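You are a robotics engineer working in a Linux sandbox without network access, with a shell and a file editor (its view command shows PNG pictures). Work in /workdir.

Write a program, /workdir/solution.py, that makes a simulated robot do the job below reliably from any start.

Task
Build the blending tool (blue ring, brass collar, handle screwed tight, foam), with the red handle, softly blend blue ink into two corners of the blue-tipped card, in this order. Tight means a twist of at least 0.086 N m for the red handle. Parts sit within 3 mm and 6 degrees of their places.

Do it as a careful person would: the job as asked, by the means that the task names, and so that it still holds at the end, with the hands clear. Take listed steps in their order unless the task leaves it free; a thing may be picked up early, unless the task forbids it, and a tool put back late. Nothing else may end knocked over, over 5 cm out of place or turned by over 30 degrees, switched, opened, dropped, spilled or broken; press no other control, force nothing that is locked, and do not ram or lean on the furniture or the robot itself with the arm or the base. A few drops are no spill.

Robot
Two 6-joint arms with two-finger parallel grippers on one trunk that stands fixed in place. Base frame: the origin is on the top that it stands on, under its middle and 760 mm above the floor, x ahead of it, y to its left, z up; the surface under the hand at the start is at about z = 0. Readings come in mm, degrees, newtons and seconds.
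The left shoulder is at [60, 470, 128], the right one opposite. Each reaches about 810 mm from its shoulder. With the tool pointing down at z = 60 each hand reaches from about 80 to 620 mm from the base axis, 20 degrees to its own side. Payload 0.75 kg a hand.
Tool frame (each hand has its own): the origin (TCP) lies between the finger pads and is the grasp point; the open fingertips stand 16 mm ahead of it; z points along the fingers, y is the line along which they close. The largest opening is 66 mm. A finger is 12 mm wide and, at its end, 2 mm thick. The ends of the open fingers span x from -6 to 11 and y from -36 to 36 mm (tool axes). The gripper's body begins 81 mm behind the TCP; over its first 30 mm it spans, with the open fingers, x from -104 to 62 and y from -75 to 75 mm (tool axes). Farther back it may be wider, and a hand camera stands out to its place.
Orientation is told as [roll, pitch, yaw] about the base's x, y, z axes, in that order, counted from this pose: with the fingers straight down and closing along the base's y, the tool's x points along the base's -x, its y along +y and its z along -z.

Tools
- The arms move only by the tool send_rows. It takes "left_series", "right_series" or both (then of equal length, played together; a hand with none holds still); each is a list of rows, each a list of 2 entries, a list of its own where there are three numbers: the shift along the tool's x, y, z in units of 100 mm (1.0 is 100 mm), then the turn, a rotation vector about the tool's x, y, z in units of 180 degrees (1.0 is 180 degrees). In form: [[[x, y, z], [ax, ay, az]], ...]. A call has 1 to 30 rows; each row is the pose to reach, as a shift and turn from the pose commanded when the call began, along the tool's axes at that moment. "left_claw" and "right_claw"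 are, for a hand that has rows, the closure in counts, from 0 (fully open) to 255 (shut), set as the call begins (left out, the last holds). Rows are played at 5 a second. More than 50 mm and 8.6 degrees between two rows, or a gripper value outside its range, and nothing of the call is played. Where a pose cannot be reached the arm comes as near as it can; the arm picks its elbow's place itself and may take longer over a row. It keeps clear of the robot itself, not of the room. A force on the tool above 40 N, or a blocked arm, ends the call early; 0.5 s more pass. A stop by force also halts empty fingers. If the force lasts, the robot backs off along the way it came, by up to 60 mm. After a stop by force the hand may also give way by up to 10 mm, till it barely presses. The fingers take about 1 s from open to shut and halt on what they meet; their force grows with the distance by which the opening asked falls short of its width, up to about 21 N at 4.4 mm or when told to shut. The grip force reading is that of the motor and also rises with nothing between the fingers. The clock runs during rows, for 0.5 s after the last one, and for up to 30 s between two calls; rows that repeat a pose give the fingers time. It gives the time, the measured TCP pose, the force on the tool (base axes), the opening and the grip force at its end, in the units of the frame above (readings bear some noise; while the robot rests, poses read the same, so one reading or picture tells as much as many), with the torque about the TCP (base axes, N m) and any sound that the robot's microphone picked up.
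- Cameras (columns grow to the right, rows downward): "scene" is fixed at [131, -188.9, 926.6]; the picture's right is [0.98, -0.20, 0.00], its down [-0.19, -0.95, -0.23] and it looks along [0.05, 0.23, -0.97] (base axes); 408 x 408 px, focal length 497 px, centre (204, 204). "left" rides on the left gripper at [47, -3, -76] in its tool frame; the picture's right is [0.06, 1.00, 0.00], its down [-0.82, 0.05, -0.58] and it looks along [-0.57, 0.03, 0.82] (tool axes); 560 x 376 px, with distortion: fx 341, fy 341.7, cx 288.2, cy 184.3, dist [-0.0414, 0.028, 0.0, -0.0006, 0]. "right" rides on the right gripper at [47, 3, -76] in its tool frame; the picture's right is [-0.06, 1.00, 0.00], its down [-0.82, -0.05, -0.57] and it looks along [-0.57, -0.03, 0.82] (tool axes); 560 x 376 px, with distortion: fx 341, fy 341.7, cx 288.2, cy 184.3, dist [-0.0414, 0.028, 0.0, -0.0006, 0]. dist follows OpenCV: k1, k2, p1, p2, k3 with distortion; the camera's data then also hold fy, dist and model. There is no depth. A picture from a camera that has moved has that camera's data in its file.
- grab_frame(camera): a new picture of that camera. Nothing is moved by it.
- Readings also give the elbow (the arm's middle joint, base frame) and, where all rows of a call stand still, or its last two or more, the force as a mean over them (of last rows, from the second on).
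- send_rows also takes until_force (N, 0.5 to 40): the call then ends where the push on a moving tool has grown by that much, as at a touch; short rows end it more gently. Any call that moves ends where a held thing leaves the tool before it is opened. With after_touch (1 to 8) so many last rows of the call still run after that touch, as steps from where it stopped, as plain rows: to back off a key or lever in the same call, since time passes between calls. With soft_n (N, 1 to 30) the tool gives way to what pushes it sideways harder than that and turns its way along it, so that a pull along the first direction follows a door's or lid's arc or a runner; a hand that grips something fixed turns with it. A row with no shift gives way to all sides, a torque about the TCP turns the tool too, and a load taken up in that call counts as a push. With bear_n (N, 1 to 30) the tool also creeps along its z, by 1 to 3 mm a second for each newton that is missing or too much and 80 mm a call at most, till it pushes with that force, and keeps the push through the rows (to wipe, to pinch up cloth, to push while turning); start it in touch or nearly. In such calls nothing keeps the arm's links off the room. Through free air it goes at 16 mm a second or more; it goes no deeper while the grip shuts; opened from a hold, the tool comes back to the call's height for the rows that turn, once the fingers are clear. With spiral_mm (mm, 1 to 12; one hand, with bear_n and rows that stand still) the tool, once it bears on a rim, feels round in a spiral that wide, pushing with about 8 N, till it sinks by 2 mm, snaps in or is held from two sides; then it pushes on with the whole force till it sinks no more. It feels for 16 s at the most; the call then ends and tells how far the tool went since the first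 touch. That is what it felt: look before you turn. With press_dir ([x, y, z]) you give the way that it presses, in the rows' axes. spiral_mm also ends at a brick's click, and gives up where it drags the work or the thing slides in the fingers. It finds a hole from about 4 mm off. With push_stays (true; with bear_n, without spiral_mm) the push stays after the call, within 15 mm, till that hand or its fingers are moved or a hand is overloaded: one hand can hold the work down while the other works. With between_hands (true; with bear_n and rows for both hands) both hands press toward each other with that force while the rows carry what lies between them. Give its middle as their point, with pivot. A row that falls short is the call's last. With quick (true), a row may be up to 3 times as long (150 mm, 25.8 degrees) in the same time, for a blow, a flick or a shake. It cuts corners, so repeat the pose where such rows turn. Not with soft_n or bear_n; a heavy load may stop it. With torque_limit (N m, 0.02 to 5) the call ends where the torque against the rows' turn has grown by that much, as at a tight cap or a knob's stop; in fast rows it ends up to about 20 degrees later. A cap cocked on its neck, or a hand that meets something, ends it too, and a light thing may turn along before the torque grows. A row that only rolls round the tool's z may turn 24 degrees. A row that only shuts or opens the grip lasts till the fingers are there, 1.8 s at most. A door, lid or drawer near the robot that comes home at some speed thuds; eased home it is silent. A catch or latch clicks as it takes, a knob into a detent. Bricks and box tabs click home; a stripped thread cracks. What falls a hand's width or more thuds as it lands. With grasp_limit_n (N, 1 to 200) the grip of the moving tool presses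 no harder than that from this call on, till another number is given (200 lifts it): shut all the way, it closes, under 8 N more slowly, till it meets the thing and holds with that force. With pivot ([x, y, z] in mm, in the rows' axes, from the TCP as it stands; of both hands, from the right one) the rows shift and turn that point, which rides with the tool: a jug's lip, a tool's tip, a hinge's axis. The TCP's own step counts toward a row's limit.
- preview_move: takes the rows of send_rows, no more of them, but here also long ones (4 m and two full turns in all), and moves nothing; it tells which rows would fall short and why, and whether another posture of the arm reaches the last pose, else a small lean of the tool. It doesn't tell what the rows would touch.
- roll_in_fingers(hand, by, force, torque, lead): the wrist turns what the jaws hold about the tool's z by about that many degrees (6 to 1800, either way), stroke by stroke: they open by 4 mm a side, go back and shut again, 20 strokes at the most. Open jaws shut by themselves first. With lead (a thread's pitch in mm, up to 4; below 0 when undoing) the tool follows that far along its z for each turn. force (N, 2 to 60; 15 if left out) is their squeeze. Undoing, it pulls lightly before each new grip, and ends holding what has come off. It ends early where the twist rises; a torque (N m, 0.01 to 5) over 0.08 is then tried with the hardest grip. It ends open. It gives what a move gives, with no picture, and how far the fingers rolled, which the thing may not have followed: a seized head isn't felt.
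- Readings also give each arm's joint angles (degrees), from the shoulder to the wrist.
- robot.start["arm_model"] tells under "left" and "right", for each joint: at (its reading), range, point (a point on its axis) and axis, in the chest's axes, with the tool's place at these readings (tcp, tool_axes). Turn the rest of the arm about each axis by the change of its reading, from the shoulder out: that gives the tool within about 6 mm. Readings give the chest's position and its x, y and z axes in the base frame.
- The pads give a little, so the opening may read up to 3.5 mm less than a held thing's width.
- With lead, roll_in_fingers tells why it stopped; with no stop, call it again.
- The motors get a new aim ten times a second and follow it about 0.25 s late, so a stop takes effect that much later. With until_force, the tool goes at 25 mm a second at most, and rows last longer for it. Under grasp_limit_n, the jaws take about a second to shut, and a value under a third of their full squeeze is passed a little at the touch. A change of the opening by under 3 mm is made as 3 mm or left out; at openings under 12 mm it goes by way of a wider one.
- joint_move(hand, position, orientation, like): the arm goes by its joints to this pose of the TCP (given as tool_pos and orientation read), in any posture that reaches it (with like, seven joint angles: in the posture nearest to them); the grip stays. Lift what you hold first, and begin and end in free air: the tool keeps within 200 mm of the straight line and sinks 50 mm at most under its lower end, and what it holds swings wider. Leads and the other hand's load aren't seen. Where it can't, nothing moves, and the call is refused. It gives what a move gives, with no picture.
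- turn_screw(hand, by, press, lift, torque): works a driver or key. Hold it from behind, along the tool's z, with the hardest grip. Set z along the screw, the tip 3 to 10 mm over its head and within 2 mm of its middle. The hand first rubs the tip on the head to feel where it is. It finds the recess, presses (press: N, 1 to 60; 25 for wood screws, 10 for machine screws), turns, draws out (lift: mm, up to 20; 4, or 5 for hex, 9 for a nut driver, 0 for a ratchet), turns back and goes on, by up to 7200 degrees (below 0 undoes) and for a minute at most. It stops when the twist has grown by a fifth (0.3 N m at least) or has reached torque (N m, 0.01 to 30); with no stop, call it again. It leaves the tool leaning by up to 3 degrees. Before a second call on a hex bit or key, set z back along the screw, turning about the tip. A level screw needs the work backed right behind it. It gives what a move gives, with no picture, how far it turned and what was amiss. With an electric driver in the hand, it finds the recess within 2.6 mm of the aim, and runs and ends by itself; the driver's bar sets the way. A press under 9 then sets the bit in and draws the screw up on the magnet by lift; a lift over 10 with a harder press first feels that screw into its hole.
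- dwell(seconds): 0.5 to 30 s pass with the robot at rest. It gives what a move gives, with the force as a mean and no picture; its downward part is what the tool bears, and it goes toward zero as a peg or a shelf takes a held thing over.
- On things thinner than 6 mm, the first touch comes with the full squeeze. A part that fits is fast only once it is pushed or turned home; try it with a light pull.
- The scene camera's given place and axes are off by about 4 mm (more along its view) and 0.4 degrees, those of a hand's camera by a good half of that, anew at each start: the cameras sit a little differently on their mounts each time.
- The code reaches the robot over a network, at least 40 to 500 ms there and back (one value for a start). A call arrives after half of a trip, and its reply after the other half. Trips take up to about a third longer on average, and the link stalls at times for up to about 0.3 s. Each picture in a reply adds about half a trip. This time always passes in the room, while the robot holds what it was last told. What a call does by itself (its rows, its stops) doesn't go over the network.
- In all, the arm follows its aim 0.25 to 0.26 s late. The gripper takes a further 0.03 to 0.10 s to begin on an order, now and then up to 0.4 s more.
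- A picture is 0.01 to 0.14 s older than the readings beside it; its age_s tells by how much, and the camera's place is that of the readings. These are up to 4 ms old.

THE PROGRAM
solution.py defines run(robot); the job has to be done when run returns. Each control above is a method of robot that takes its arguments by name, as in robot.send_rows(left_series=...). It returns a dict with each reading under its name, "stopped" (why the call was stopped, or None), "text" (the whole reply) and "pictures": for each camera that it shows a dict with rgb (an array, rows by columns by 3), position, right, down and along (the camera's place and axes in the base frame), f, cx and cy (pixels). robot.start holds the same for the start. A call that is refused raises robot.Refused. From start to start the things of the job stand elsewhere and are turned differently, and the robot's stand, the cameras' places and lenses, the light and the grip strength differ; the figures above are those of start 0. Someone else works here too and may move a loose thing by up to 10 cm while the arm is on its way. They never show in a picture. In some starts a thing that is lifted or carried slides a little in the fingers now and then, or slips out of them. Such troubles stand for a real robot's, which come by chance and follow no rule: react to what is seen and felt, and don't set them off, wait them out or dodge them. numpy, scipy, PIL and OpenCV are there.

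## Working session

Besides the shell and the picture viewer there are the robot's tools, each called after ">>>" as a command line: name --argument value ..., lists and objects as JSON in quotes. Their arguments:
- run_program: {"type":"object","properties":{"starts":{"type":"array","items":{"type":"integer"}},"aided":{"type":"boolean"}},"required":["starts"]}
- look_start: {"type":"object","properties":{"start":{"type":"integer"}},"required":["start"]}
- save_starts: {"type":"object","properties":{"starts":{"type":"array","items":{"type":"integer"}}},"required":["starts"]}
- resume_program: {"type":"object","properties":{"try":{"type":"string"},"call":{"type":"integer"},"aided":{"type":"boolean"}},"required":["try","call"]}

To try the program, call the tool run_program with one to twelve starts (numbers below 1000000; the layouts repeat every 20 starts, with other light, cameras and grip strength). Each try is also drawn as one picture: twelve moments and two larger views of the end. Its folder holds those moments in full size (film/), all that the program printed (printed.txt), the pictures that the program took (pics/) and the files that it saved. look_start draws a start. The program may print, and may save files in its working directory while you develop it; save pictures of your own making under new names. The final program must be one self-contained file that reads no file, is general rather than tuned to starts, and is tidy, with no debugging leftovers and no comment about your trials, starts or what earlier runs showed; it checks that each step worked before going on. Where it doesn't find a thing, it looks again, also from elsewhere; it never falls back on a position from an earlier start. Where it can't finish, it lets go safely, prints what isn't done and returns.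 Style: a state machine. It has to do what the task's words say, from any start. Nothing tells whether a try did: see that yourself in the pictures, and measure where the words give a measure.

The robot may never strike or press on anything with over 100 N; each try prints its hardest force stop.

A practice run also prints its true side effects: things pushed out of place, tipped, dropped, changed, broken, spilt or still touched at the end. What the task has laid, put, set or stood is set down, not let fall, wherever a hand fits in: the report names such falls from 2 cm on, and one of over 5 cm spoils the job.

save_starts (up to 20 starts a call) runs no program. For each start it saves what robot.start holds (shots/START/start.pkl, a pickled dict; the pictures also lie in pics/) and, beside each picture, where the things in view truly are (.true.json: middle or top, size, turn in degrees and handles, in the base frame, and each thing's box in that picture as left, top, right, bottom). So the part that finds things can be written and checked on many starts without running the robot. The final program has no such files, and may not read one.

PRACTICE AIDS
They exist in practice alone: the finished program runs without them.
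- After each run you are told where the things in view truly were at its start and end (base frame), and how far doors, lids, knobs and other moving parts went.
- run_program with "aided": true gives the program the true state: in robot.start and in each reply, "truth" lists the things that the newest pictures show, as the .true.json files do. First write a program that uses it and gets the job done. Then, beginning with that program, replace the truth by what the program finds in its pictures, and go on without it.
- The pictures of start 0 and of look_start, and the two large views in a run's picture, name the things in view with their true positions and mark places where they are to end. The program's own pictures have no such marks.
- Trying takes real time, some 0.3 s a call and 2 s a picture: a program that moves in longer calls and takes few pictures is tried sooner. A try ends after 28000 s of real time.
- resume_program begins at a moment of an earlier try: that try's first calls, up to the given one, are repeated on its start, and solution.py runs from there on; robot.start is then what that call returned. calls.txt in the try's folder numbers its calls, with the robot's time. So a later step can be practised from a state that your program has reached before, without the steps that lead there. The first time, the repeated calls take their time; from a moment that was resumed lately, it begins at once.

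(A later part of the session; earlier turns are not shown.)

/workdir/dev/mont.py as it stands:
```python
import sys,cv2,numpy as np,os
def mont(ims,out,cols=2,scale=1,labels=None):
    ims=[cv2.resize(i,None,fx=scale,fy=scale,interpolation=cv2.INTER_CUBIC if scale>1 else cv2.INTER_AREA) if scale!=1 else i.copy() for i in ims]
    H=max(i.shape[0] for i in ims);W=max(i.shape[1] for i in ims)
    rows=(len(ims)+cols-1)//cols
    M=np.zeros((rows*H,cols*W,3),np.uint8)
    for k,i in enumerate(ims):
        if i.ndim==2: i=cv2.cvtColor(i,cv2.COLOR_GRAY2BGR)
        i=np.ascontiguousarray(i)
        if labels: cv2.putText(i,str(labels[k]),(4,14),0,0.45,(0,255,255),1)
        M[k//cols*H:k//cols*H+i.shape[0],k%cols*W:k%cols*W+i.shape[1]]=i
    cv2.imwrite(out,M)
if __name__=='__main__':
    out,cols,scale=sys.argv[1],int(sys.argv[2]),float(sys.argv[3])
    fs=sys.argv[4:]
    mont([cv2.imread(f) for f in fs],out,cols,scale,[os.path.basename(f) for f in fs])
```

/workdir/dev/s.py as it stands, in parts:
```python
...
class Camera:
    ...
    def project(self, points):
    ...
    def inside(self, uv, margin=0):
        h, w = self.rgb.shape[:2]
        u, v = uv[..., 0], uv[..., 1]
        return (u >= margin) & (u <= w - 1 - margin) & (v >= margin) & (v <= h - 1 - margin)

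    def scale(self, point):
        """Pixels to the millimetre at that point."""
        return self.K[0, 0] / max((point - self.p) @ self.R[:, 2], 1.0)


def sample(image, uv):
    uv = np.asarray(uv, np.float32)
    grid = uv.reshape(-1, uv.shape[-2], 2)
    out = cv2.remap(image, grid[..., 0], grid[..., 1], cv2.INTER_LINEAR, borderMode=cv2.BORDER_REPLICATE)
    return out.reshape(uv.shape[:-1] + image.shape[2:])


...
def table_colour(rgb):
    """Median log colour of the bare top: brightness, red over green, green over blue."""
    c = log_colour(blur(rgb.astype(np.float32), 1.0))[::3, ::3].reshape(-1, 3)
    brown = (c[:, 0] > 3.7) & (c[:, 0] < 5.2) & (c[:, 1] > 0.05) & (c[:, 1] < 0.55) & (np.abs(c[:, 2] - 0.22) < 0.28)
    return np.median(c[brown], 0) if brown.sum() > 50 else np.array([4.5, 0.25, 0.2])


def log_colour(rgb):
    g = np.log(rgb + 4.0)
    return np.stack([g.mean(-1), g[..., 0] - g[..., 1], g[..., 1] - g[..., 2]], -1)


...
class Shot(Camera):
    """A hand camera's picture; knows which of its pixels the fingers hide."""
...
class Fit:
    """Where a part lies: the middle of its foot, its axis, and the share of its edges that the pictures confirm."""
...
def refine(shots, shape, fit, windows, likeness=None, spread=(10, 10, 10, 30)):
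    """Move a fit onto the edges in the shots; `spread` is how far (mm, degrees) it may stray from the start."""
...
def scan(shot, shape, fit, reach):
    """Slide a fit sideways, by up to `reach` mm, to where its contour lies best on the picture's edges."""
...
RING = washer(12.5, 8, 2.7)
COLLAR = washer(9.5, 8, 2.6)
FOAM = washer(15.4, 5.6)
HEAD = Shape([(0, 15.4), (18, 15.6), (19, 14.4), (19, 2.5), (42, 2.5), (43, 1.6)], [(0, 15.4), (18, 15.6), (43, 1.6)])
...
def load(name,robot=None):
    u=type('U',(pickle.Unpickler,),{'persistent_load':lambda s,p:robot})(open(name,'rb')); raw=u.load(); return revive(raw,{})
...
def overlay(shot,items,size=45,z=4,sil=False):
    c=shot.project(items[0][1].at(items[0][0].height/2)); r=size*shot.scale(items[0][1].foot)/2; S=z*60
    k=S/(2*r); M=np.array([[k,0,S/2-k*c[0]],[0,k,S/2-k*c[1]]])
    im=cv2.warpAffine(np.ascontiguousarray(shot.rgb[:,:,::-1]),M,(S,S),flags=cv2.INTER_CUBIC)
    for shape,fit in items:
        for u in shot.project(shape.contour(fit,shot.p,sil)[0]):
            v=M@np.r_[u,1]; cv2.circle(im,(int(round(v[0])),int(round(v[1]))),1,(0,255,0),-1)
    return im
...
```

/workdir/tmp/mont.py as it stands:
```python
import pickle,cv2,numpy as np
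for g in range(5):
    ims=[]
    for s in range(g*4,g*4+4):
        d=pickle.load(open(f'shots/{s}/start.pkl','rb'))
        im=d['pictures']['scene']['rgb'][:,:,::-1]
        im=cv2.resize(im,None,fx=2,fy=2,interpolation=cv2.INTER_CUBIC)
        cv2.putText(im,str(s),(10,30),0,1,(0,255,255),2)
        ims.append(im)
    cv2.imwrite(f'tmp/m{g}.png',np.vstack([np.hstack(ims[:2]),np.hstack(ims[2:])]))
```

View /workdir/tmp/a.png

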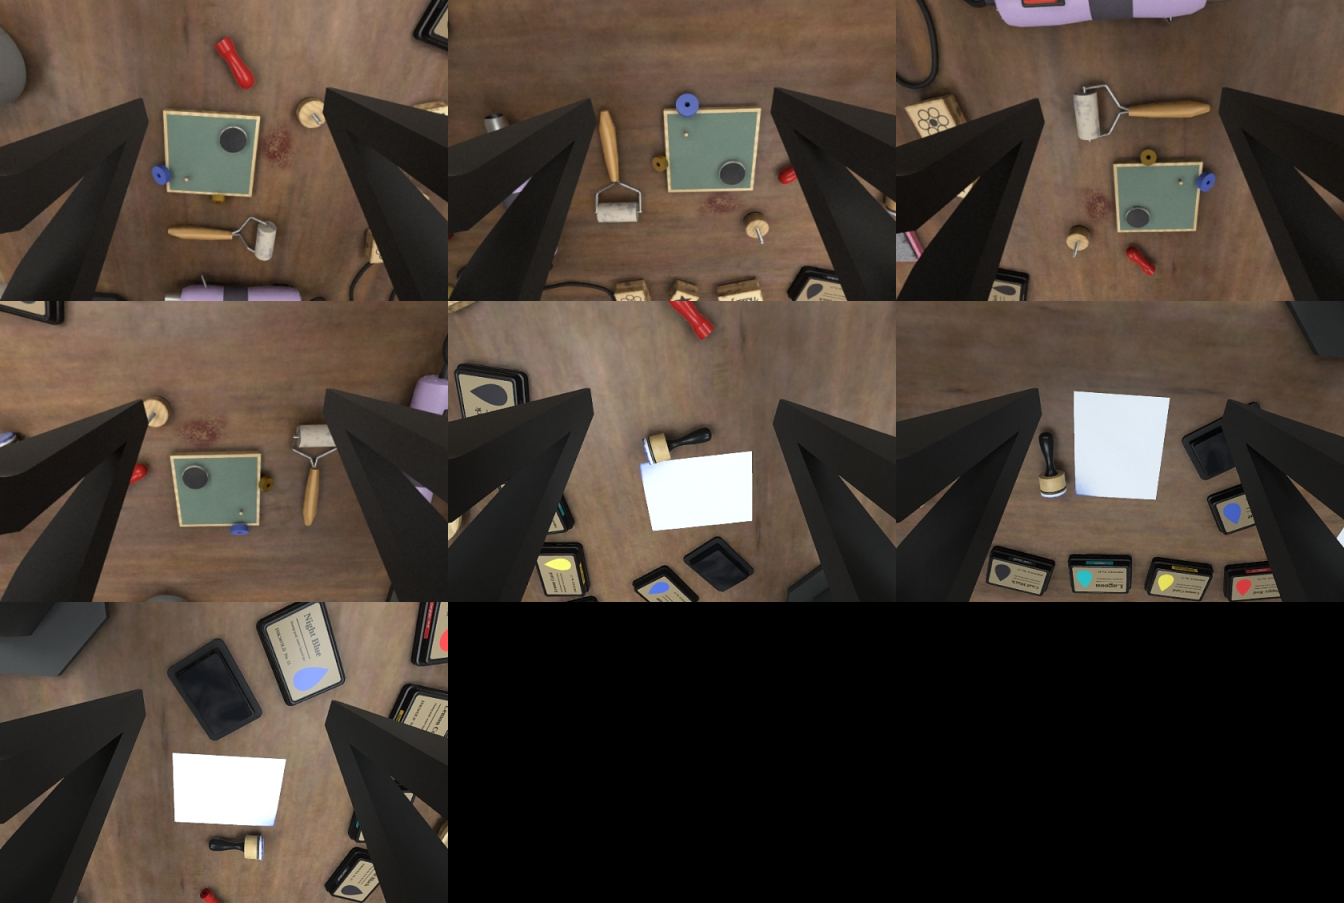

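>>> run_program --starts '[21,30,35,38,33,28]' --aided true

```text
start 21: the program ran to its end; ended at 157 s after 75 calls; force stops 0; side effects: none; picture: runs/041_start21/film.png
truly, at the start (base frame, mm): wooden head middle [310.0, -150.0, 22.0], turned 12.0 degrees; blue ring middle [353.0, -251.0, 4.0], turned 106.0 degrees; brass collar middle [174.0, -262.0, 4.0], turned -48.0 degrees; fresh foam disc middle [278.0, -224.0, 12.0], turned -90.0 degrees; red handle middle [259.0, -299.0, 16.0], turned -132.0 degrees; white card with a blue corner middle [289.0, 77.0, 1.0], its own corners [[220.0, 131.0, 0.0], [219.0, 23.0, 0.0], [359.0, 22.0, 0.0], [359.0, 130.0, 0.0]], 100% lying open; rubber roller middle [334.0, -370.0, 16.0], turned to 1.8 degrees (shut 0.0, open 360.0); heat tool switch middle [355.0, -486.0, 55.0], turned to -12.0 degrees (shut -12.0, open 12.0); ink roller middle [267.0, -370.0, 7.0], turned -90.0 degrees; white gift tag blank middle [435.0, 430.0, 1.0], its own corners [[396.0, 461.0, 0.0], [390.0, 408.0, 0.0], [475.0, 399.0, 0.0], [480.0, 452.0, 0.0]], 100% lying open; kraft gift tag blank middle [432.0, 520.0, 1.0], its own corners [[387.0, 543.0, 0.0], [392.0, 489.0, 0.0], [477.0, 497.0, 0.0], [472.0, 550.0, 0.0]], 100% lying open; craft heat tool middle [296.0, -485.0, 25.0], turned -90.0 degrees; blending parts board middle [252.0, -250.0, 9.0], turned 90.0 degrees; spare blending tool middle [585.0, 400.0, 36.0], turned -90.0 degrees; scrap card with trial dabs middle [458.0, 630.0, 1.0], its own corners [[381.0, 674.0, 0.0], [396.0, 567.0, 0.0], [535.0, 586.0, 0.0], [520.0, 693.0, 0.0]], 100% lying open; red ink pad lid middle [500.0, 305.0, 12.0], turned -79.0 degrees
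truly, at the end (base frame, mm): wooden head middle [310.0, -150.0, 22.0], turned 12.0 degrees; blue ring middle [353.0, -251.0, 4.0], turned 106.0 degrees; brass collar middle [174.0, -262.0, 4.0], turned -48.0 degrees; fresh foam disc middle [278.0, -224.0, 12.0], turned -90.0 degrees; red handle middle [259.0, -299.0, 16.0], turned -132.0 degrees; white card with a blue corner middle [289.0, 77.0, 1.0], its own corners [[220.0, 131.0, 0.0], [219.0, 23.0, 0.0], [359.0, 22.0, 0.0], [359.0, 130.0, 0.0]], 100% lying open; blank white card middle [275.0, 425.0, 1.0], its own corners [[203.0, 475.0, 0.0], [208.0, 367.0, 0.0], [348.0, 375.0, 0.0], [342.0, 483.0, 0.0]], 100% lying open; heat tool switch middle [355.0, -486.0, 55.0], turned to -12.0 degrees (shut -12.0, open 12.0); blue ink pad lid middle [296.0, 285.0, 7.0], turned -94.0 degrees; craft heat tool middle [296.0, -485.0, 25.0], turned -90.0 degrees; blue ink pad middle [197.0, 292.0, 8.0], turned -89.0 degrees; embosser lever middle [267.0, -690.0, 115.0], turned to -0.0 degrees (shut 0.0, open 33.0); white gift tag blank middle [435.0, 430.0, 1.0], its own corners [[396.0, 461.0, 0.0], [390.0, 408.0, 0.0], [475.0, 399.0, 0.0], [480.0, 452.0, 0.0]], 100% lying open; rubber roller middle [334.0, -370.0, 16.0], turned to 1.8 degrees (shut 0.0, open 360.0); ink roller middle [267.0, -370.0, 7.0], turned -90.0 degrees; red ink pad lid middle [500.0, 305.0, 12.0], turned -79.0 degrees
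truly, parts that move: rubber roller turns from 0 (shut) to 360 (open) degrees: 1.8 at the start, 1.8 to 1.8 on the way, 1.8 at the end; heat tool switch turns from -12 (shut) to 12 (open) degrees: -12 at the start, -12 to -12 on the way, -12 at the end; embosser lever turns from 0 (shut) to 33 (open) degrees: -0 at the start, -0 to -0 on the way, -0 at the end
right 111111111111 7s [ 0.   0.  -0.5] [ 0.01  0.11 -0.   -0.01 -0.09 -0.11  3.   -2.28  2.59]
left 11111111111 7s [0.   0.   0.56] [ 0.13 -0.22 -0.    0.    0.12  0.24 -1.07 -0.68 -2.65]
join True [-0.52  0.77  0.49] [ 0.52 -0.77 -0.7 ]

start 30: the program ran to its end; ended at 159 s after 75 calls; force stops 0; side effects: none; picture: runs/041_start30/film.png
truly, at the start (base frame, mm): wooden head middle [346.0, -194.0, 22.0], turned -132.0 degrees; blue ring middle [327.0, -52.0, 4.0], turned 10.0 degrees; brass collar middle [183.0, -63.0, 4.0], turned 97.0 degrees; fresh foam disc middle [278.0, -124.0, 12.0], turned -90.0 degrees; red handle middle [327.0, -125.0, 14.0], turned 55.0 degrees; white card with a blue corner middle [289.0, 177.0, 1.0], its own corners [[220.0, 231.0, 0.0], [219.0, 123.0, 0.0], [359.0, 122.0, 0.0], [359.0, 230.0, 0.0]], 100% lying open; blending tool for blue ink middle [303.0, 94.0, 13.0], turned -84.0 degrees; blue foam pad middle [342.0, 99.0, 19.0], turned -84.0 degrees; blending parts board middle [252.0, -150.0, 9.0], turned 90.0 degrees; heat tool switch middle [355.0, -386.0, 55.0], turned to -12.0 degrees (shut -12.0, open 12.0); craft heat tool middle [296.0, -385.0, 25.0], turned -90.0 degrees; black ink pad lid middle [504.0, 35.0, 12.0], turned -106.0 degrees; black ink pad middle [504.0, 35.0, 8.0], turned -106.0 degrees; rubber stamp middle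 [505.0, -100.0, 12.0], turned -76.0 degrees; rubber roller middle [335.0, -270.0, 16.0], turned to 1.8 degrees (shut 0.0, open 360.0); teal ink pad lid middle [500.0, 160.0, 12.0], turned -87.0 degrees
truly, at the end (base frame, mm): wooden head middle [346.0, -194.0, 22.0], turned -132.0 degrees; blue ring middle [327.0, -52.0, 4.0], turned 10.0 degrees; brass collar middle [183.0, -63.0, 4.0], turned 97.0 degrees; fresh foam disc middle [278.0, -124.0, 12.0], turned -90.0 degrees; red handle middle [327.0, -125.0, 14.0], turned 55.0 degrees; white card with a blue corner middle [289.0, 177.0, 1.0], its own corners [[220.0, 231.0, 0.0], [219.0, 123.0, 0.0], [359.0, 122.0, 0.0], [359.0, 230.0, 0.0]], 100% lying open; embosser lever middle [267.0, -590.0, 115.0], turned to -0.0 degrees (shut 0.0, open 33.0); blue ink pad lid middle [318.0, 352.0, 7.0], turned -61.0 degrees; blue ink pad middle [231.0, 305.0, 8.0], turned -56.0 degrees; blank white card middle [275.0, 525.0, 1.0], its own corners [[203.0, 575.0, 0.0], [208.0, 467.0, 0.0], [348.0, 475.0, 0.0], [342.0, 583.0, 0.0]], 100% lying open; heat tool switch middle [355.0, -386.0, 55.0], turned to -12.0 degrees (shut -12.0, open 12.0); craft heat tool middle [296.0, -385.0, 25.0], turned -90.0 degrees; embosser die middle [310.0, -590.0, 23.0], slid to -0.0 (shut 0.0, open 8.0); seal embosser middle [287.0, -590.0, 43.0], turned -90.0 degrees; red ink pad lid middle [500.0, 405.0, 12.0], turned -79.0 degrees; red ink pad middle [500.0, 405.0, 8.0], turned -79.0 degrees
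truly, parts that move: heat tool switch turns from -12 (shut) to 12 (open) degrees: -12 at the start, -12 to -12 on the way, -12 at the end; rubber roller turns from 0 (shut) to 360 (open) degrees: 1.8 at the start, 1.8 to 1.8 on the way, 1.8 at the end; embosser die slides from 0 (shut) to 8 (open) mm: -0 at the start, -0 to -0 on the way, -0 at the end; embosser lever turns from 0 (shut) to 33 (open) degrees: -0 at the start, -0 to -0 on the way, -0 at the end
right 111111111111 7s [ 0.    0.   -0.83] [ 0.24  0.26  0.    0.01 -0.04 -0.59  5.01 -1.61 -3.69]
left 11111111111 8s [-0.   -0.   -0.45] [-0.05 -0.17  0.   -0.    0.05  0.32  0.19 -0.18 -0.15]
join True [-0.99  2.15 -0.51] [ 0.99 -2.15 -1.06]

start 35: the program ran to its end; ended at 175 s after 75 calls; force stops 0; side effects: none; picture: runs/041_start35/film.png
truly, at the start (base frame, mm): wooden head middle [329.0, -57.0, 22.0], turned -19.0 degrees; blue ring middle [170.0, -150.0, 11.0], turned -133.0 degrees; brass collar middle [332.0, -156.0, 4.0], turned 90.0 degrees; fresh foam disc middle [226.0, -71.0, 12.0], turned -64.0 degrees; red handle middle [349.0, -200.0, 9.0], turned -86.0 degrees; white card with a blue corner middle [289.0, 177.0, 1.0], its own corners [[220.0, 231.0, 0.0], [219.0, 123.0, 0.0], [359.0, 122.0, 0.0], [359.0, 230.0, 0.0]], 100% lying open; blending tool for blue ink middle [303.0, 94.0, 13.0], turned -84.0 degrees; blue foam pad middle [342.0, 99.0, 19.0], turned -84.0 degrees; blending parts board middle [214.0, -106.0, 9.0], turned 116.0 degrees; heat tool switch middle [355.0, -386.0, 55.0], turned to -12.0 degrees (shut -12.0, open 12.0); black ink pad lid middle [504.0, 35.0, 12.0], turned -106.0 degrees; black ink pad middle [504.0, 35.0, 8.0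], turned -106.0 degrees; embosser lever middle [267.0, -590.0, 115.0], turned to -0.0 degrees (shut 0.0, open 33.0); craft heat tool middle [296.0, -385.0, 25.0], turned -90.0 degrees; rubber stamp middle [505.0, -100.0, 12.0], turned -76.0 degrees; teal ink pad lid middle [500.0, 160.0, 12.0], turned -87.0 degrees
truly, at the end (base frame, mm): wooden head middle [329.0, -57.0, 22.0], turned -19.0 degrees; blue ring middle [170.0, -150.0, 11.0], turned -133.0 degrees; brass collar middle [332.0, -156.0, 4.0], turned 90.0 degrees; fresh foam disc middle [226.0, -71.0, 12.0], turned -64.0 degrees; red handle middle [349.0, -200.0, 9.0], turned -86.0 degrees; white card with a blue corner middle [289.0, 177.0, 1.0], its own corners [[220.0, 231.0, 0.0], [219.0, 123.0, 0.0], [359.0, 122.0, 0.0], [359.0, 230.0, 0.0]], 100% lying open; embosser lever middle [267.0, -590.0, 115.0], turned to -0.0 degrees (shut 0.0, open 33.0); blue ink pad lid middle [270.0, 384.0, 7.0], turned -39.0 degrees; blue ink pad middle [207.0, 306.0, 8.0], turned -34.0 degrees; heat tool switch middle [355.0, -386.0, 55.0], turned to -12.0 degrees (shut -12.0, open 12.0); craft heat tool middle [296.0, -385.0, 25.0], turned -90.0 degrees; embosser die middle [310.0, -590.0, 23.0], slid to -0.0 (shut 0.0, open 8.0); seal embosser middle [287.0, -590.0, 43.0], turned -90.0 degrees; red ink pad lid middle [500.0, 405.0, 12.0], turned -79.0 degrees; red ink pad middle [500.0, 405.0, 8.0], turned -79.0 degrees; yellow ink pad lid middle [504.0, 282.0, 12.0], turned -97.0 degrees
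truly, parts that move: heat tool switch turns from -12 (shut) to 12 (open) degrees: -12 at the start, -12 to -12 on the way, -12 at the end; embosser lever turns from 0 (shut) to 33 (open) degrees: -0 at the start, -0 to -0 on the way, -0 at the end; rubber roller turns from 0 (shut) to 360 (open) degrees: 1.8 at the start, 1.8 to 1.8 on the way, 1.8 at the end; embosser die slides from 0 (shut) to 8 (open) mm: -0 at the start, -0 to -0 on the way, -0 at the end; mister trigger turns from 0 (shut) to 22 (open) degrees: -0 at the start, -0 to -0 on the way, -0 at the end
right 111111111111 7s [-0.   -0.   -1.69] [-0.01 -0.66 -0.   -0.01  0.66  0.02 -2.66  0.1   0.66]
left 11111111111 8s [ 0.    0.   -0.01] [-0.49 -1.12  0.   -0.    1.25  0.11  0.71  0.05  0.36]
join True [ 2.37 -0.57 -0.08] [-2.37  0.57 -1.84]

start 38: the program ran to its end; ended at 156 s after 75 calls; force stops 0; side effects: none; picture: runs/041_start38/film.png
truly, at the start (base frame, mm): wooden head middle [348.0, -161.0, 22.0], turned 70.0 degrees; blue ring middle [272.0, -164.0, 13.0], turned 176.0 degrees; brass collar middle [267.0, -214.0, 4.0], turned 86.0 degrees; fresh foam disc middle [262.0, -93.0, 12.0], turned -85.0 degrees; red handle middle [178.0, -138.0, 14.0], turned 175.0 degrees; white card with a blue corner middle [289.0, 177.0, 1.0], its own corners [[220.0, 231.0, 0.0], [219.0, 123.0, 0.0], [359.0, 122.0, 0.0], [359.0, 230.0, 0.0]], 100% lying open; heat tool switch middle [355.0, -386.0, 55.0], turned to -12.0 degrees (shut -12.0, open 12.0); craft heat tool middle [296.0, -385.0, 25.0], turned -90.0 degrees; embosser lever middle [267.0, -590.0, 115.0], turned to -0.0 degrees (shut 0.0, open 33.0); white gift tag blank middle [435.0, 530.0, 1.0], its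 own corners [[396.0, 561.0, 0.0], [390.0, 508.0, 0.0], [475.0, 499.0, 0.0], [480.0, 552.0, 0.0]], 100% lying open; blue ink pad lid middle [399.0, 359.0, 7.0], turned -96.0 degrees; red ink pad lid middle [500.0, 405.0, 12.0], turned -79.0 degrees; red ink pad middle [500.0, 405.0, 8.0], turned -79.0 degrees; rubber roller middle [335.0, -270.0, 16.0], turned to 1.8 degrees (shut 0.0, open 360.0); blue ink pad middle [300.0, 369.0, 8.0], turned -91.0 degrees; ink roller middle [267.0, -270.0, 7.0], turned -90.0 degrees
truly, at the end (base frame, mm): wooden head middle [348.0, -161.0, 22.0], turned 70.0 degrees; blue ring middle [272.0, -164.0, 13.0], turned 176.0 degrees; brass collar middle [267.0, -214.0, 4.0], turned 86.0 degrees; fresh foam disc middle [262.0, -93.0, 12.0], turned -85.0 degrees; red handle middle [178.0, -138.0, 14.0], turned 175.0 degrees; white card with a blue corner middle [289.0, 177.0, 1.0], its own corners [[220.0, 231.0, 0.0], [219.0, 123.0, 0.0], [359.0, 122.0, 0.0], [359.0, 230.0, 0.0]], 100% lying open; embosser lever middle [267.0, -590.0, 115.0], turned to -0.0 degrees (shut 0.0, open 33.0); blue ink pad middle [300.0, 369.0, 8.0], turned -91.0 degrees; heat tool switch middle [355.0, -386.0, 55.0], turned to -12.0 degrees (shut -12.0, open 12.0); blue ink pad lid middle [399.0, 359.0, 7.0], turned -96.0 degrees; craft heat tool middle [296.0, -385.0, 25.0], turned -90.0 degrees; embosser die middle [310.0, -590.0, 23.0], slid to -0.0 (shut 0.0, open 8.0); seal embosser middle [287.0, -590.0, 43.0], turned -90.0 degrees; red ink pad lid middle [500.0, 405.0, 12.0], turned -79.0 degrees; red ink pad middle [500.0, 405.0, 8.0], turned -79.0 degrees; yellow ink pad lid middle [504.0, 282.0, 12.0], turned -97.0 degrees
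truly, parts that move: heat tool switch turns from -12 (shut) to 12 (open) degrees: -12 at the start, -12 to -12 on the way, -12 at the end; embosser lever turns from 0 (shut) to 33 (open) degrees: -0 at the start, -0 to -0 on the way, -0 at the end; rubber roller turns from 0 (shut) to 360 (open) degrees: 1.8 at the start, 1.8 to 1.8 on the way, 1.8 at the end; embosser die slides from 0 (shut) to 8 (open) mm: -0 at the start, -0 to -0 on the way, -0 at the end
right 111111111111 7s [ 0.    0.   -1.51] [-0.45 -0.24 -0.   -0.    0.11 -0.17 -4.5   1.21 -2.53]
left 11111111111 8s [ 0.    0.   -0.56] [-0.39 -0.01 -0.    0.    0.26 -0.21  3.13  1.66  0.51]
join True [ 5.59 -0.48  0.02] [-5.59  0.48 -1.58]

start 33: the program ran to its end; ended at 176 s after 75 calls; force stops 0; side effects: none; picture: runs/041_start33/film.png
truly, at the start (base frame, mm): wooden head middle [258.0, 2.0, 22.0], turned 91.0 degrees; blue ring middle [225.0, -130.0, 13.0], turned 61.0 degrees; brass collar middle [305.0, 0.0, 4.0], turned 25.0 degrees; fresh foam disc middle [218.0, -65.0, 12.0], turned -84.0 degrees; red handle middle [288.0, -83.0, 9.0], turned 3.0 degrees; white card with a blue corner middle [289.0, 227.0, 1.0], its own corners [[220.0, 281.0, 0.0], [219.0, 173.0, 0.0], [359.0, 172.0, 0.0], [359.0, 280.0, 0.0]], 100% lying open; blue foam pad middle [342.0, 149.0, 19.0], turned -84.0 degrees; blending tool for blue ink middle [303.0, 144.0, 13.0], turned -84.0 degrees; rubber roller middle [335.0, -220.0, 16.0], turned to 1.8 degrees (shut 0.0, open 360.0); black ink pad lid middle [504.0, 85.0, 12.0], turned -106.0 degrees; black ink pad middle [504.0, 85.0, 8.0], turned -106.0 degrees; ink roller middle [267.0, -220.0, 7.0], turned -90.0 degrees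; heat tool switch middle [355.0, -336.0, 55.0], turned to -12.0 degrees (shut -12.0, open 12.0); craft heat tool middle [296.0, -335.0, 25.0], turned -90.0 degrees; rubber stamp middle [505.0, -50.0, 12.0], turned -76.0 degrees; teal ink pad lid middle [500.0, 210.0, 12.0], turned -87.0 degrees
truly, at the end (base frame, mm): wooden head middle [258.0, 2.0, 22.0], turned 91.0 degrees; blue ring middle [225.0, -130.0, 13.0], turned 61.0 degrees; brass collar middle [305.0, 0.0, 4.0], turned 25.0 degrees; fresh foam disc middle [218.0, -65.0, 12.0], turned -84.0 degrees; red handle middle [288.0, -83.0, 9.0], turned 3.0 degrees; white card with a blue corner middle [289.0, 227.0, 1.0], its own corners [[220.0, 281.0, 0.0], [219.0, 173.0, 0.0], [359.0, 172.0, 0.0], [359.0, 280.0, 0.0]], 100% lying open; embosser lever middle [267.0, -540.0, 115.0], turned to -0.0 degrees (shut 0.0, open 33.0); blue ink pad lid middle [311.0, 425.0, 7.0], turned -68.0 degrees; blue ink pad middle [219.0, 388.0, 8.0], turned -63.0 degrees; embosser die middle [310.0, -540.0, 23.0], slid to -0.0 (shut 0.0, open 8.0); seal embosser middle [287.0, -540.0, 43.0], turned -90.0 degrees; heat tool switch middle [355.0, -336.0, 55.0], turned to -12.0 degrees (shut -12.0, open 12.0); craft heat tool middle [296.0, -335.0, 25.0], turned -90.0 degrees; red ink pad lid middle [500.0, 455.0, 12.0], turned -79.0 degrees; red ink pad middle [500.0, 455.0, 8.0], turned -79.0 degrees; yellow ink pad lid middle [504.0, 332.0, 12.0], turned -97.0 degrees
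truly, parts that move: rubber roller turns from 0 (shut) to 360 (open) degrees: 1.8 at the start, 1.8 to 1.8 on the way, 1.8 at the end; heat tool switch turns from -12 (shut) to 12 (open) degrees: -12 at the start, -12 to -12 on the way, -12 at the end; embosser lever turns from 0 (shut) to 33 (open) degrees: -0 at the start, -0 to -0 on the way, -0 at the end; embosser die slides from 0 (shut) to 8 (open) mm: -0 at the start, -0 to -0 on the way, -0 at the end
right 111111111111 7s [ 0.    0.   -0.39] [ 0.11 -0.07  0.    0.    0.06  0.21  1.56 -0.29 -2.48]
left 11111111111 8s [-0.   -0.   -0.65] [-0.07  0.17  0.   -0.   -0.11 -0.12  1.63  0.93 -0.28]
join True [ 0.72  1.17 -0.38] [-0.72 -1.17 -0.58]

start 28: the program ran to its end; ended at 165 s after 75 calls; force stops 0; side effects: none; picture: runs/041_start28/film.png
truly, at the start (base frame, mm): wooden head middle [311.0, -57.0, 22.0], turned -36.0 degrees; blue ring middle [195.0, -124.0, 13.0], turned 34.0 degrees; brass collar middle [344.0, -134.0, 4.0], turned 50.0 degrees; fresh foam disc middle [274.0, -133.0, 12.0], turned -84.0 degrees; red handle middle [135.0, -24.0, 9.0], turned 91.0 degrees; white card with a blue corner middle [289.0, 177.0, 1.0], its own corners [[220.0, 231.0, 0.0], [219.0, 123.0, 0.0], [359.0, 122.0, 0.0], [359.0, 230.0, 0.0]], 100% lying open; blue foam pad middle [342.0, 99.0, 19.0], turned -84.0 degrees; blending tool for blue ink middle [303.0, 94.0, 13.0], turned -84.0 degrees; black ink pad lid middle [504.0, 35.0, 12.0], turned -106.0 degrees; black ink pad middle [504.0, 35.0, 8.0], turned -106.0 degrees; teal ink pad lid middle [500.0, 160.0, 12.0], turned -87.0 degrees; teal ink pad middle [500.0, 160.0, 8.0], turned -87.0 degrees; heat tool switch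 middle [355.0, -386.0, 55.0], turned to -12.0 degrees (shut -12.0, open 12.0); rubber stamp middle [505.0, -100.0, 12.0], turned -76.0 degrees; craft heat tool middle [296.0, -385.0, 25.0], turned -90.0 degrees; rubber roller middle [335.0, -270.0, 16.0], turned to 1.8 degrees (shut 0.0, open 360.0)
truly, at the end (base frame, mm): wooden head middle [311.0, -57.0, 22.0], turned -36.0 degrees; blue ring middle [195.0, -124.0, 13.0], turned 34.0 degrees; brass collar middle [344.0, -134.0, 4.0], turned 50.0 degrees; fresh foam disc middle [274.0, -133.0, 12.0], turned -84.0 degrees; red handle middle [135.0, -24.0, 9.0], turned 91.0 degrees; white card with a blue corner middle [289.0, 177.0, 1.0], its own corners [[220.0, 231.0, 0.0], [219.0, 123.0, 0.0], [359.0, 122.0, 0.0], [359.0, 230.0, 0.0]], 100% lying open; embosser lever middle [267.0, -590.0, 115.0], turned to -0.0 degrees (shut 0.0, open 33.0); blue ink pad lid middle [298.0, 388.0, 7.0], turned -44.0 degrees; blue ink pad middle [228.0, 318.0, 8.0], turned -39.0 degrees; heat tool switch middle [355.0, -386.0, 55.0], turned to -12.0 degrees (shut -12.0, open 12.0); craft heat tool middle [296.0, -385.0, 25.0], turned -90.0 degrees; embosser die middle [310.0, -590.0, 23.0], slid to -0.0 (shut 0.0, open 8.0); seal embosser middle [287.0, -590.0, 43.0], turned -90.0 degrees; red ink pad lid middle [500.0, 405.0, 12.0], turned -79.0 degrees; red ink pad middle [500.0, 405.0, 8.0], turned -79.0 degrees; yellow ink pad lid middle [504.0, 282.0, 12.0], turned -97.0 degrees
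truly, parts that move: heat tool switch turns from -12 (shut) to 12 (open) degrees: -12 at the start, -12 to -12 on the way, -12 at the end; rubber roller turns from 0 (shut) to 360 (open) degrees: 1.8 at the start, 1.8 to 1.8 on the way, 1.8 at the end; embosser die slides from 0 (shut) to 8 (open) mm: -0 at the start, -0 to -0 on the way, -0 at the end; mister trigger turns from 0 (shut) to 22 (open) degrees: -0 at the start, -0 to -0 on the way, -0 at the end; embosser lever turns from 0 (shut) to 33 (open) degrees: -0 at the start, -0 to -0 on the way, -0 at the end
right 111111111111 7s [-0.   -0.   -0.71] [ 0.03 -0.57 -0.   -0.    0.53  0.12  0.13  0.89 -5.71]
left 11111111111 9s [ 0.    0.   -0.11] [-0.22 -0.1   0.   -0.    0.1  -0.05  1.78  0.98  2.69]
join True [1.35 0.98 0.03] [-1.35 -0.98 -0.7 ]
```

```bash
cd /workdir/dev && cat > ../tmp/v2.py <<'E'
import sys,glob; sys.path.insert(0,'/workdir/dev')
from s import *
ims=[];lab=[]
for n in sorted(glob.glob('/workdir/runs/04[01]_start*')):
    L,R,D=load(n+'/data.pkl'); out=[]
    for name,shape in(('blue ring',RING),('brass collar',COLLAR),('wooden head',HEAD),('fresh foam disc',FOAM)):
        S=[Shot(v.picture,v.arm,v.q,66) for v in D['hover'][name]]; t=D['end'][name]
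        c=np.array(t['centre'],float); c[2]=t['foot_top_z'][0]
        if t['tilt'] not in(0,180): out.append(f"tilt{t['tilt']}"); 
        else:
            f=refine(S,shape,scan(S[1],shape,Fit(c),14),(1.5,1,.7,.5),spread=(5,5,3,.01)); out.append(f'{np.round(f.foot-c,1)} {f.support:.2f}')
    print(n[-7:],*out)
    for name in('blue ring','brass collar','red handle'):
        t=D['end'][name]
        if t['tilt'] not in(0,180,89,90,91) or t['centre'][2]>10:
            for v in D['hover'][name]:
                s=Shot(v.picture,v.arm,v.q,66); ims.append(overlay(s,[(RING,Fit(t['centre']))],75,3) if 0 else cv2.getRectSubPix(np.ascontiguousarray(s.rgb[:,:,::-1]),(170,170),tuple(s.project(np.array(t['centre'],float)).tolist()))); lab.append(n[-2:]+f" t{t['tilt']}")
mont(ims,'/workdir/tmp/a.png',8,1,lab)
E
python ../tmp/v2.py
```

```text
start24 [-4.3 -6.   0.3] 0.82 [-6.7 -7.3 -0.1] 0.89 [-4.1 -6.7 -0.1] 0.85 [-5.5 -7.3 -0.2] 0.81
start31 tilt33 [11.9  4.2 -0.7] 0.11 [-2.4 -2.9  0.4] 0.90 [-2.8 -2.6  0.4] 0.87
start36 [-4.9 -2.7  0. ] 0.86 tilt90 [-4.4 -1.9  0. ] 0.88 [-4.8 -2.3  0.9] 0.91
start37 [ 0.3 -0.4  0.2] 0.88 tilt90 [0.7 0.2 0.1] 0.90 [0.6 0.5 0.2] 0.90
start21 [7.  3.8 0.5] 0.85 [6.1 2.3 0.9] 0.86 [5.6 3.6 0.4] 0.85 [6.2 3.2 0.5] 0.85
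start28 [-4.2 -1.9  0.2] 0.88 [-3.8 -2.1  0. ] 0.81 [-4.1 -2.2  0.5] 0.86 [-3.6 -2.1 -0. ] 0.87
start30 [ 5.2  6.  -0.1] 0.86 [ 5.7  4.4 -0.1] 0.87 [6.5 6.1 0.6] 0.89 [6.1 5.4 0.3] 0.86
start33 [-1.2 -0.9  0.4] 0.90 [-0.9 -0.4 -0.3] 0.89 [-1.1 -0.3  0.3] 0.89 [-1.  -0.4  0.6] 0.89
start35 tilt40 [-1.6 -3.1  0.1] 0.80 [-1.5 -2.6  0.2] 0.76 [-1.7 -3.1 -0.1] 0.83
start38 [-6.8 -6.   0.3] 0.89 [-7.1 -5.4  0.3] 0.78 [-7.3 -6.   0.8] 0.79 [-5.7 -5.4  0.3] 0.86
```

View /workdir/tmp/a.png

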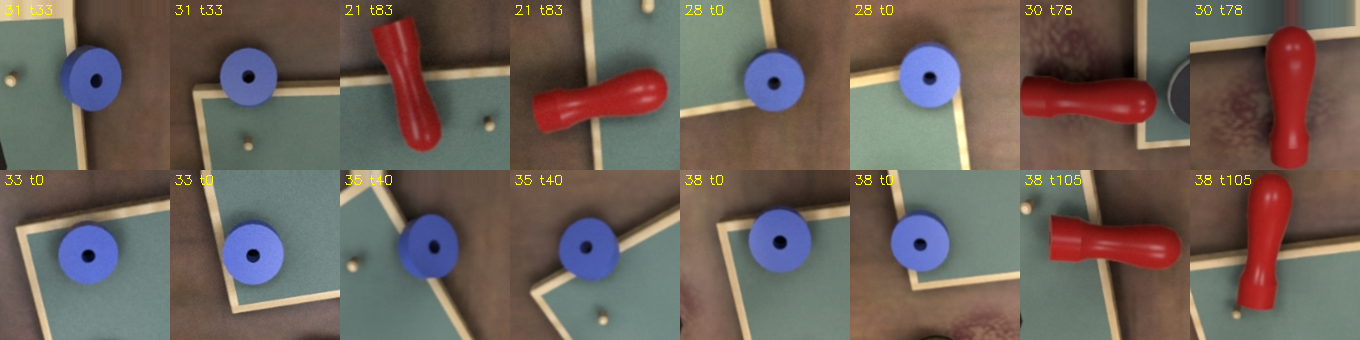

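```bash
cd /workdir/dev && cat > ../tmp/v3.py <<'E'
import sys,glob; sys.path.insert(0,'/workdir/dev')
from s import *
ims=[];lab=[]
for n in sorted(glob.glob('/workdir/runs/04[01]_start*')):
    L,R,D=load(n+'/data.pkl'); out=[]
    name='brass collar'; t=D['end'][name]; t0=D['truth'][name]
    for v,tt in [(v,t0) for v in D['hover'][name]]+[(v,t0) for v in D['survey']['right'][1:3]]:
        s=Shot(v.picture,v.arm,v.q,66); c=np.array(tt['centre'],float); k=int(60*s.scale(c)); ims.append(cv2.resize(cv2.getRectSubPix(np.ascontiguousarray(s.rgb[:,:,::-1]),(k,k),tuple(s.project(c).tolist())),(150,150),interpolation=cv2.INTER_CUBIC)); lab.append(n[-2:]+f" t{tt['tilt']}")
mont(ims,'/workdir/tmp/a.png',8,1,lab)
E
python ../tmp/v3.py
```

```text
(no output)
```

View /workdir/tmp/a.png

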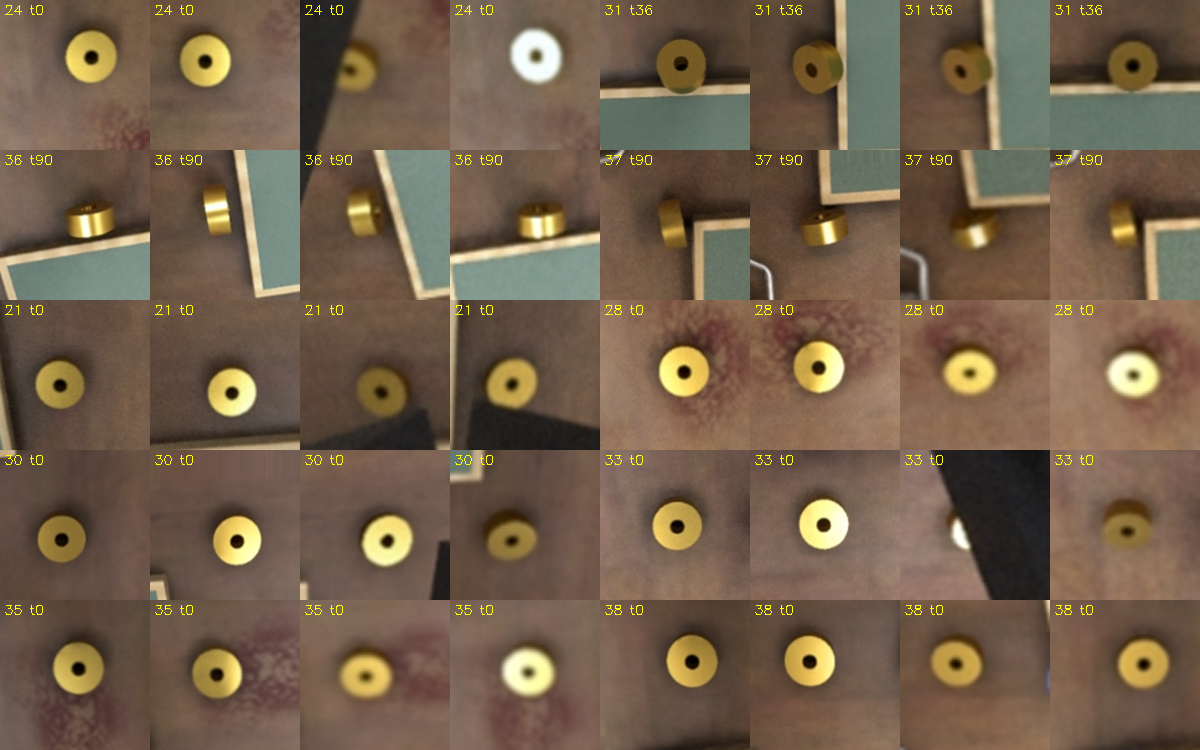

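```bash
cd /workdir/dev && cat > data.py <<'E'
import sys,glob; sys.path.insert(0,'/workdir/dev')
from s import *
OFF={24:(-5,-6.7),31:(-2.6,-2.8),36:(-4.6,-2.2),37:(.6,.1),21:(6.2,3.3),28:(-4,-2),30:(6,5.5),33:(-1,-.5),35:(-1.6,-3),38:(-6.8,-5.7)}
def sets():
    for n in sorted(glob.glob('/workdir/runs/04[01]_start*')):
        L,R,D=load(n+'/data.pkl'); k=int(n[-2:]); D['off']=np.r_[OFF[k],0]
        sh=lambda V:[Shot(v.picture,v.arm,v.q,66) for v in V]
        D['S']={h:sh(V) for h,V in D['survey'].items()}; D['H']={h:sh(V) for h,V in D['hover'].items()}
        yield k,L,R,D
E
cat > ../tmp/v4.py <<'E'
import sys; sys.path.insert(0,'/workdir/dev')
from data import *
C={}
for k,L,R,D in sets():
    T={**D['end'],**D['truth']}; tc=[]
    def add(lab,S,c,rs,z):
        ph=np.arange(12)*math.pi/6; P=np.concatenate([np.c_[c[0]+r*np.cos(ph),c[1]+r*np.sin(ph),0*ph+z] for r in rs])+D['off']
        for s in S:
            uv=s.project(P)
            if s.inside(uv,2).all() and (sample(s.free,uv[None])>.5).all():
                C.setdefault(lab,[]).append(np.median(log_colour(sample(s.image,uv[None])[0]),0)-table_colour(s.rgb))
    S=D['S']['right']
    for lab,name,rs in(('ring','blue ring',[6,8]),('collar','brass collar',[5,6]),('head','wooden head',[8,11]),('foam','fresh foam disc',[4,9]),('handle','red handle',[2]),('felt','blending parts board',[15,35])):
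        t=T[name]; z={'head':19,'felt':9,'handle':t['centre'][2]+5}.get(lab,t['centre'][2]+3.5)
        add(lab,S+D['H'].get(name,[]),t['centre'],rs if t['tilt']!=90 else [2],z)
    if 'rubber roller' in T: c=np.array(T['rubber roller']['centre']); add('roller',S,c,[4],24); add('rollerhandle',S,c-[95,0,0],[2],14)
    add('card',D['S']['left'],T['white card with a blue corner']['centre'],[20,30],1)
    add('bluecorner',D['S']['left'],np.array(T['white card with a blue corner']['own_corners'][2])+[-6,6,0],[1],1)
    add('pad',D['S']['left'],T['blue ink pad']['centre'],[10,20],15)
    print(k,[np.round(table_colour(s.rgb),2).tolist() for s in (S[0],S[2],D['S']['left'][1])])
for k,v in C.items():
    v=np.array(v); print(k,len(v),'min',v.min(0),'10%',np.percentile(v,10,0),'med',np.median(v,0),'90%',np.percentile(v,90,0),'max',v.max(0))
E
python ../tmp/v4.py
```

```text
24 [[4.429999828338623, 0.20000000298023224, 0.1899999976158142], [4.559999942779541, 0.20000000298023224, 0.18000000715255737], [4.400000095367432, 0.27000001072883606, 0.2199999988079071]]
31 [[4.5, 0.23999999463558197, 0.20999999344348907], [4.429999828338623, 0.23999999463558197, 0.2199999988079071], [4.409999847412109, 0.1899999976158142, 0.18000000715255737]]
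36 [[4.679999828338623, 0.2199999988079071, 0.17000000178813934], [4.699999809265137, 0.2199999988079071, 0.17000000178813934], [4.610000133514404, 0.23999999463558197, 0.18000000715255737]]
37 [[4.5, 0.27000001072883606, 0.23999999463558197], [4.539999961853027, 0.27000001072883606, 0.23999999463558197], [4.239999771118164, 0.27000001072883606, 0.2199999988079071]]
21 [[4.449999809265137, 0.20999999344348907, 0.18000000715255737], [4.5, 0.20999999344348907, 0.17000000178813934], [4.460000038146973, 0.23000000417232513, 0.17000000178813934]]
28 [[4.599999904632568, 0.23999999463558197, 0.25], [4.650000095367432, 0.23999999463558197, 0.23999999463558197], [4.449999809265137, 0.25, 0.17000000178813934]]
30 [[4.489999771118164, 0.23000000417232513, 0.17000000178813934], [4.460000038146973, 0.23000000417232513, 0.17000000178813934], [4.289999961853027, 0.25999999046325684, 0.1899999976158142]]
33 [[4.590000152587891, 0.20999999344348907, 0.12999999523162842], [4.570000171661377, 0.20999999344348907, 0.12999999523162842], [4.440000057220459, 0.2199999988079071, 0.14000000059604645]]
35 [[4.429999828338623, 0.20999999344348907, 0.1599999964237213], [4.489999771118164, 0.20999999344348907, 0.15000000596046448], [4.420000076293945, 0.20000000298023224, 0.15000000596046448]]
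38 [[4.610000133514404, 0.23999999463558197, 0.1899999976158142], [4.559999942779541, 0.25, 0.20000000298023224], [4.329999923706055, 0.27000001072883606, 0.23999999463558197]]
ring 56 min [ 0.02 -0.44 -0.8 ] 10% [ 0.2  -0.42 -0.79] med [ 0.39 -0.39 -0.7 ] 90% [ 0.51 -0.34 -0.62] max [ 0.62 -0.3  -0.54]
collar 53 min [-0.54 -0.24 -0.18] 10% [-0.15 -0.21  0.11] med [ 0.41 -0.06  0.54] 90% [0.87 0.02 0.62] max [1.01 0.1  0.81]
head 53 min [ 0.34 -0.11  0.04] 10% [ 0.44 -0.08  0.06] med [ 0.56 -0.07  0.09] 90% [ 0.66 -0.06  0.13] max [ 0.75 -0.05  0.14]
foam 59 min [-0.65 -0.23 -0.25] 10% [-0.6  -0.23 -0.25] med [-0.44 -0.22 -0.23] 90% [-0.29 -0.21 -0.21] max [-0.16 -0.2  -0.2 ]
handle 54 min [-0.51  0.59 -0.19] 10% [-0.38  0.71 -0.17] med [-0.21  0.98 -0.14] 90% [ 0.04  1.15 -0.12] max [ 0.25  1.25 -0.07]
felt 33 min [ 0.14 -0.4  -0.13] 10% [ 0.18 -0.4  -0.12] med [ 0.29 -0.39 -0.11] 90% [ 0.34 -0.38 -0.1 ] max [ 0.37 -0.37 -0.09]
card 28 min [ 0.79 -0.25 -0.23] 10% [ 0.89 -0.25 -0.22] med [ 1.02 -0.23 -0.19] 90% [ 1.11 -0.22 -0.16] max [ 1.14 -0.18 -0.14]
bluecorner 28 min [ 0.74 -0.3  -0.4 ] 10% [ 0.78 -0.3  -0.38] med [ 0.85 -0.28 -0.34] 90% [ 0.91 -0.27 -0.23] max [ 0.93 -0.22 -0.16]
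pad 19 min [-1.24 -0.24 -0.27] 10% [-1.16 -0.23 -0.26] med [-1.12 -0.22 -0.25] 90% [-1.01 -0.21 -0.24] max [-1.   -0.2  -0.23]
roller 21 min [ 0.62 -0.2  -0.14] 10% [ 0.71 -0.19 -0.13] med [ 0.77 -0.18 -0.12] 90% [ 0.81 -0.18 -0.12] max [ 0.87 -0.18 -0.1 ]
rollerhandle 21 min [ 0.38 -0.02  0.16] 10% [ 0.4  -0.01  0.16] med [ 0.47 -0.    0.19] 90% [0.52 0.01 0.2 ] max [0.64 0.01 0.21]
```

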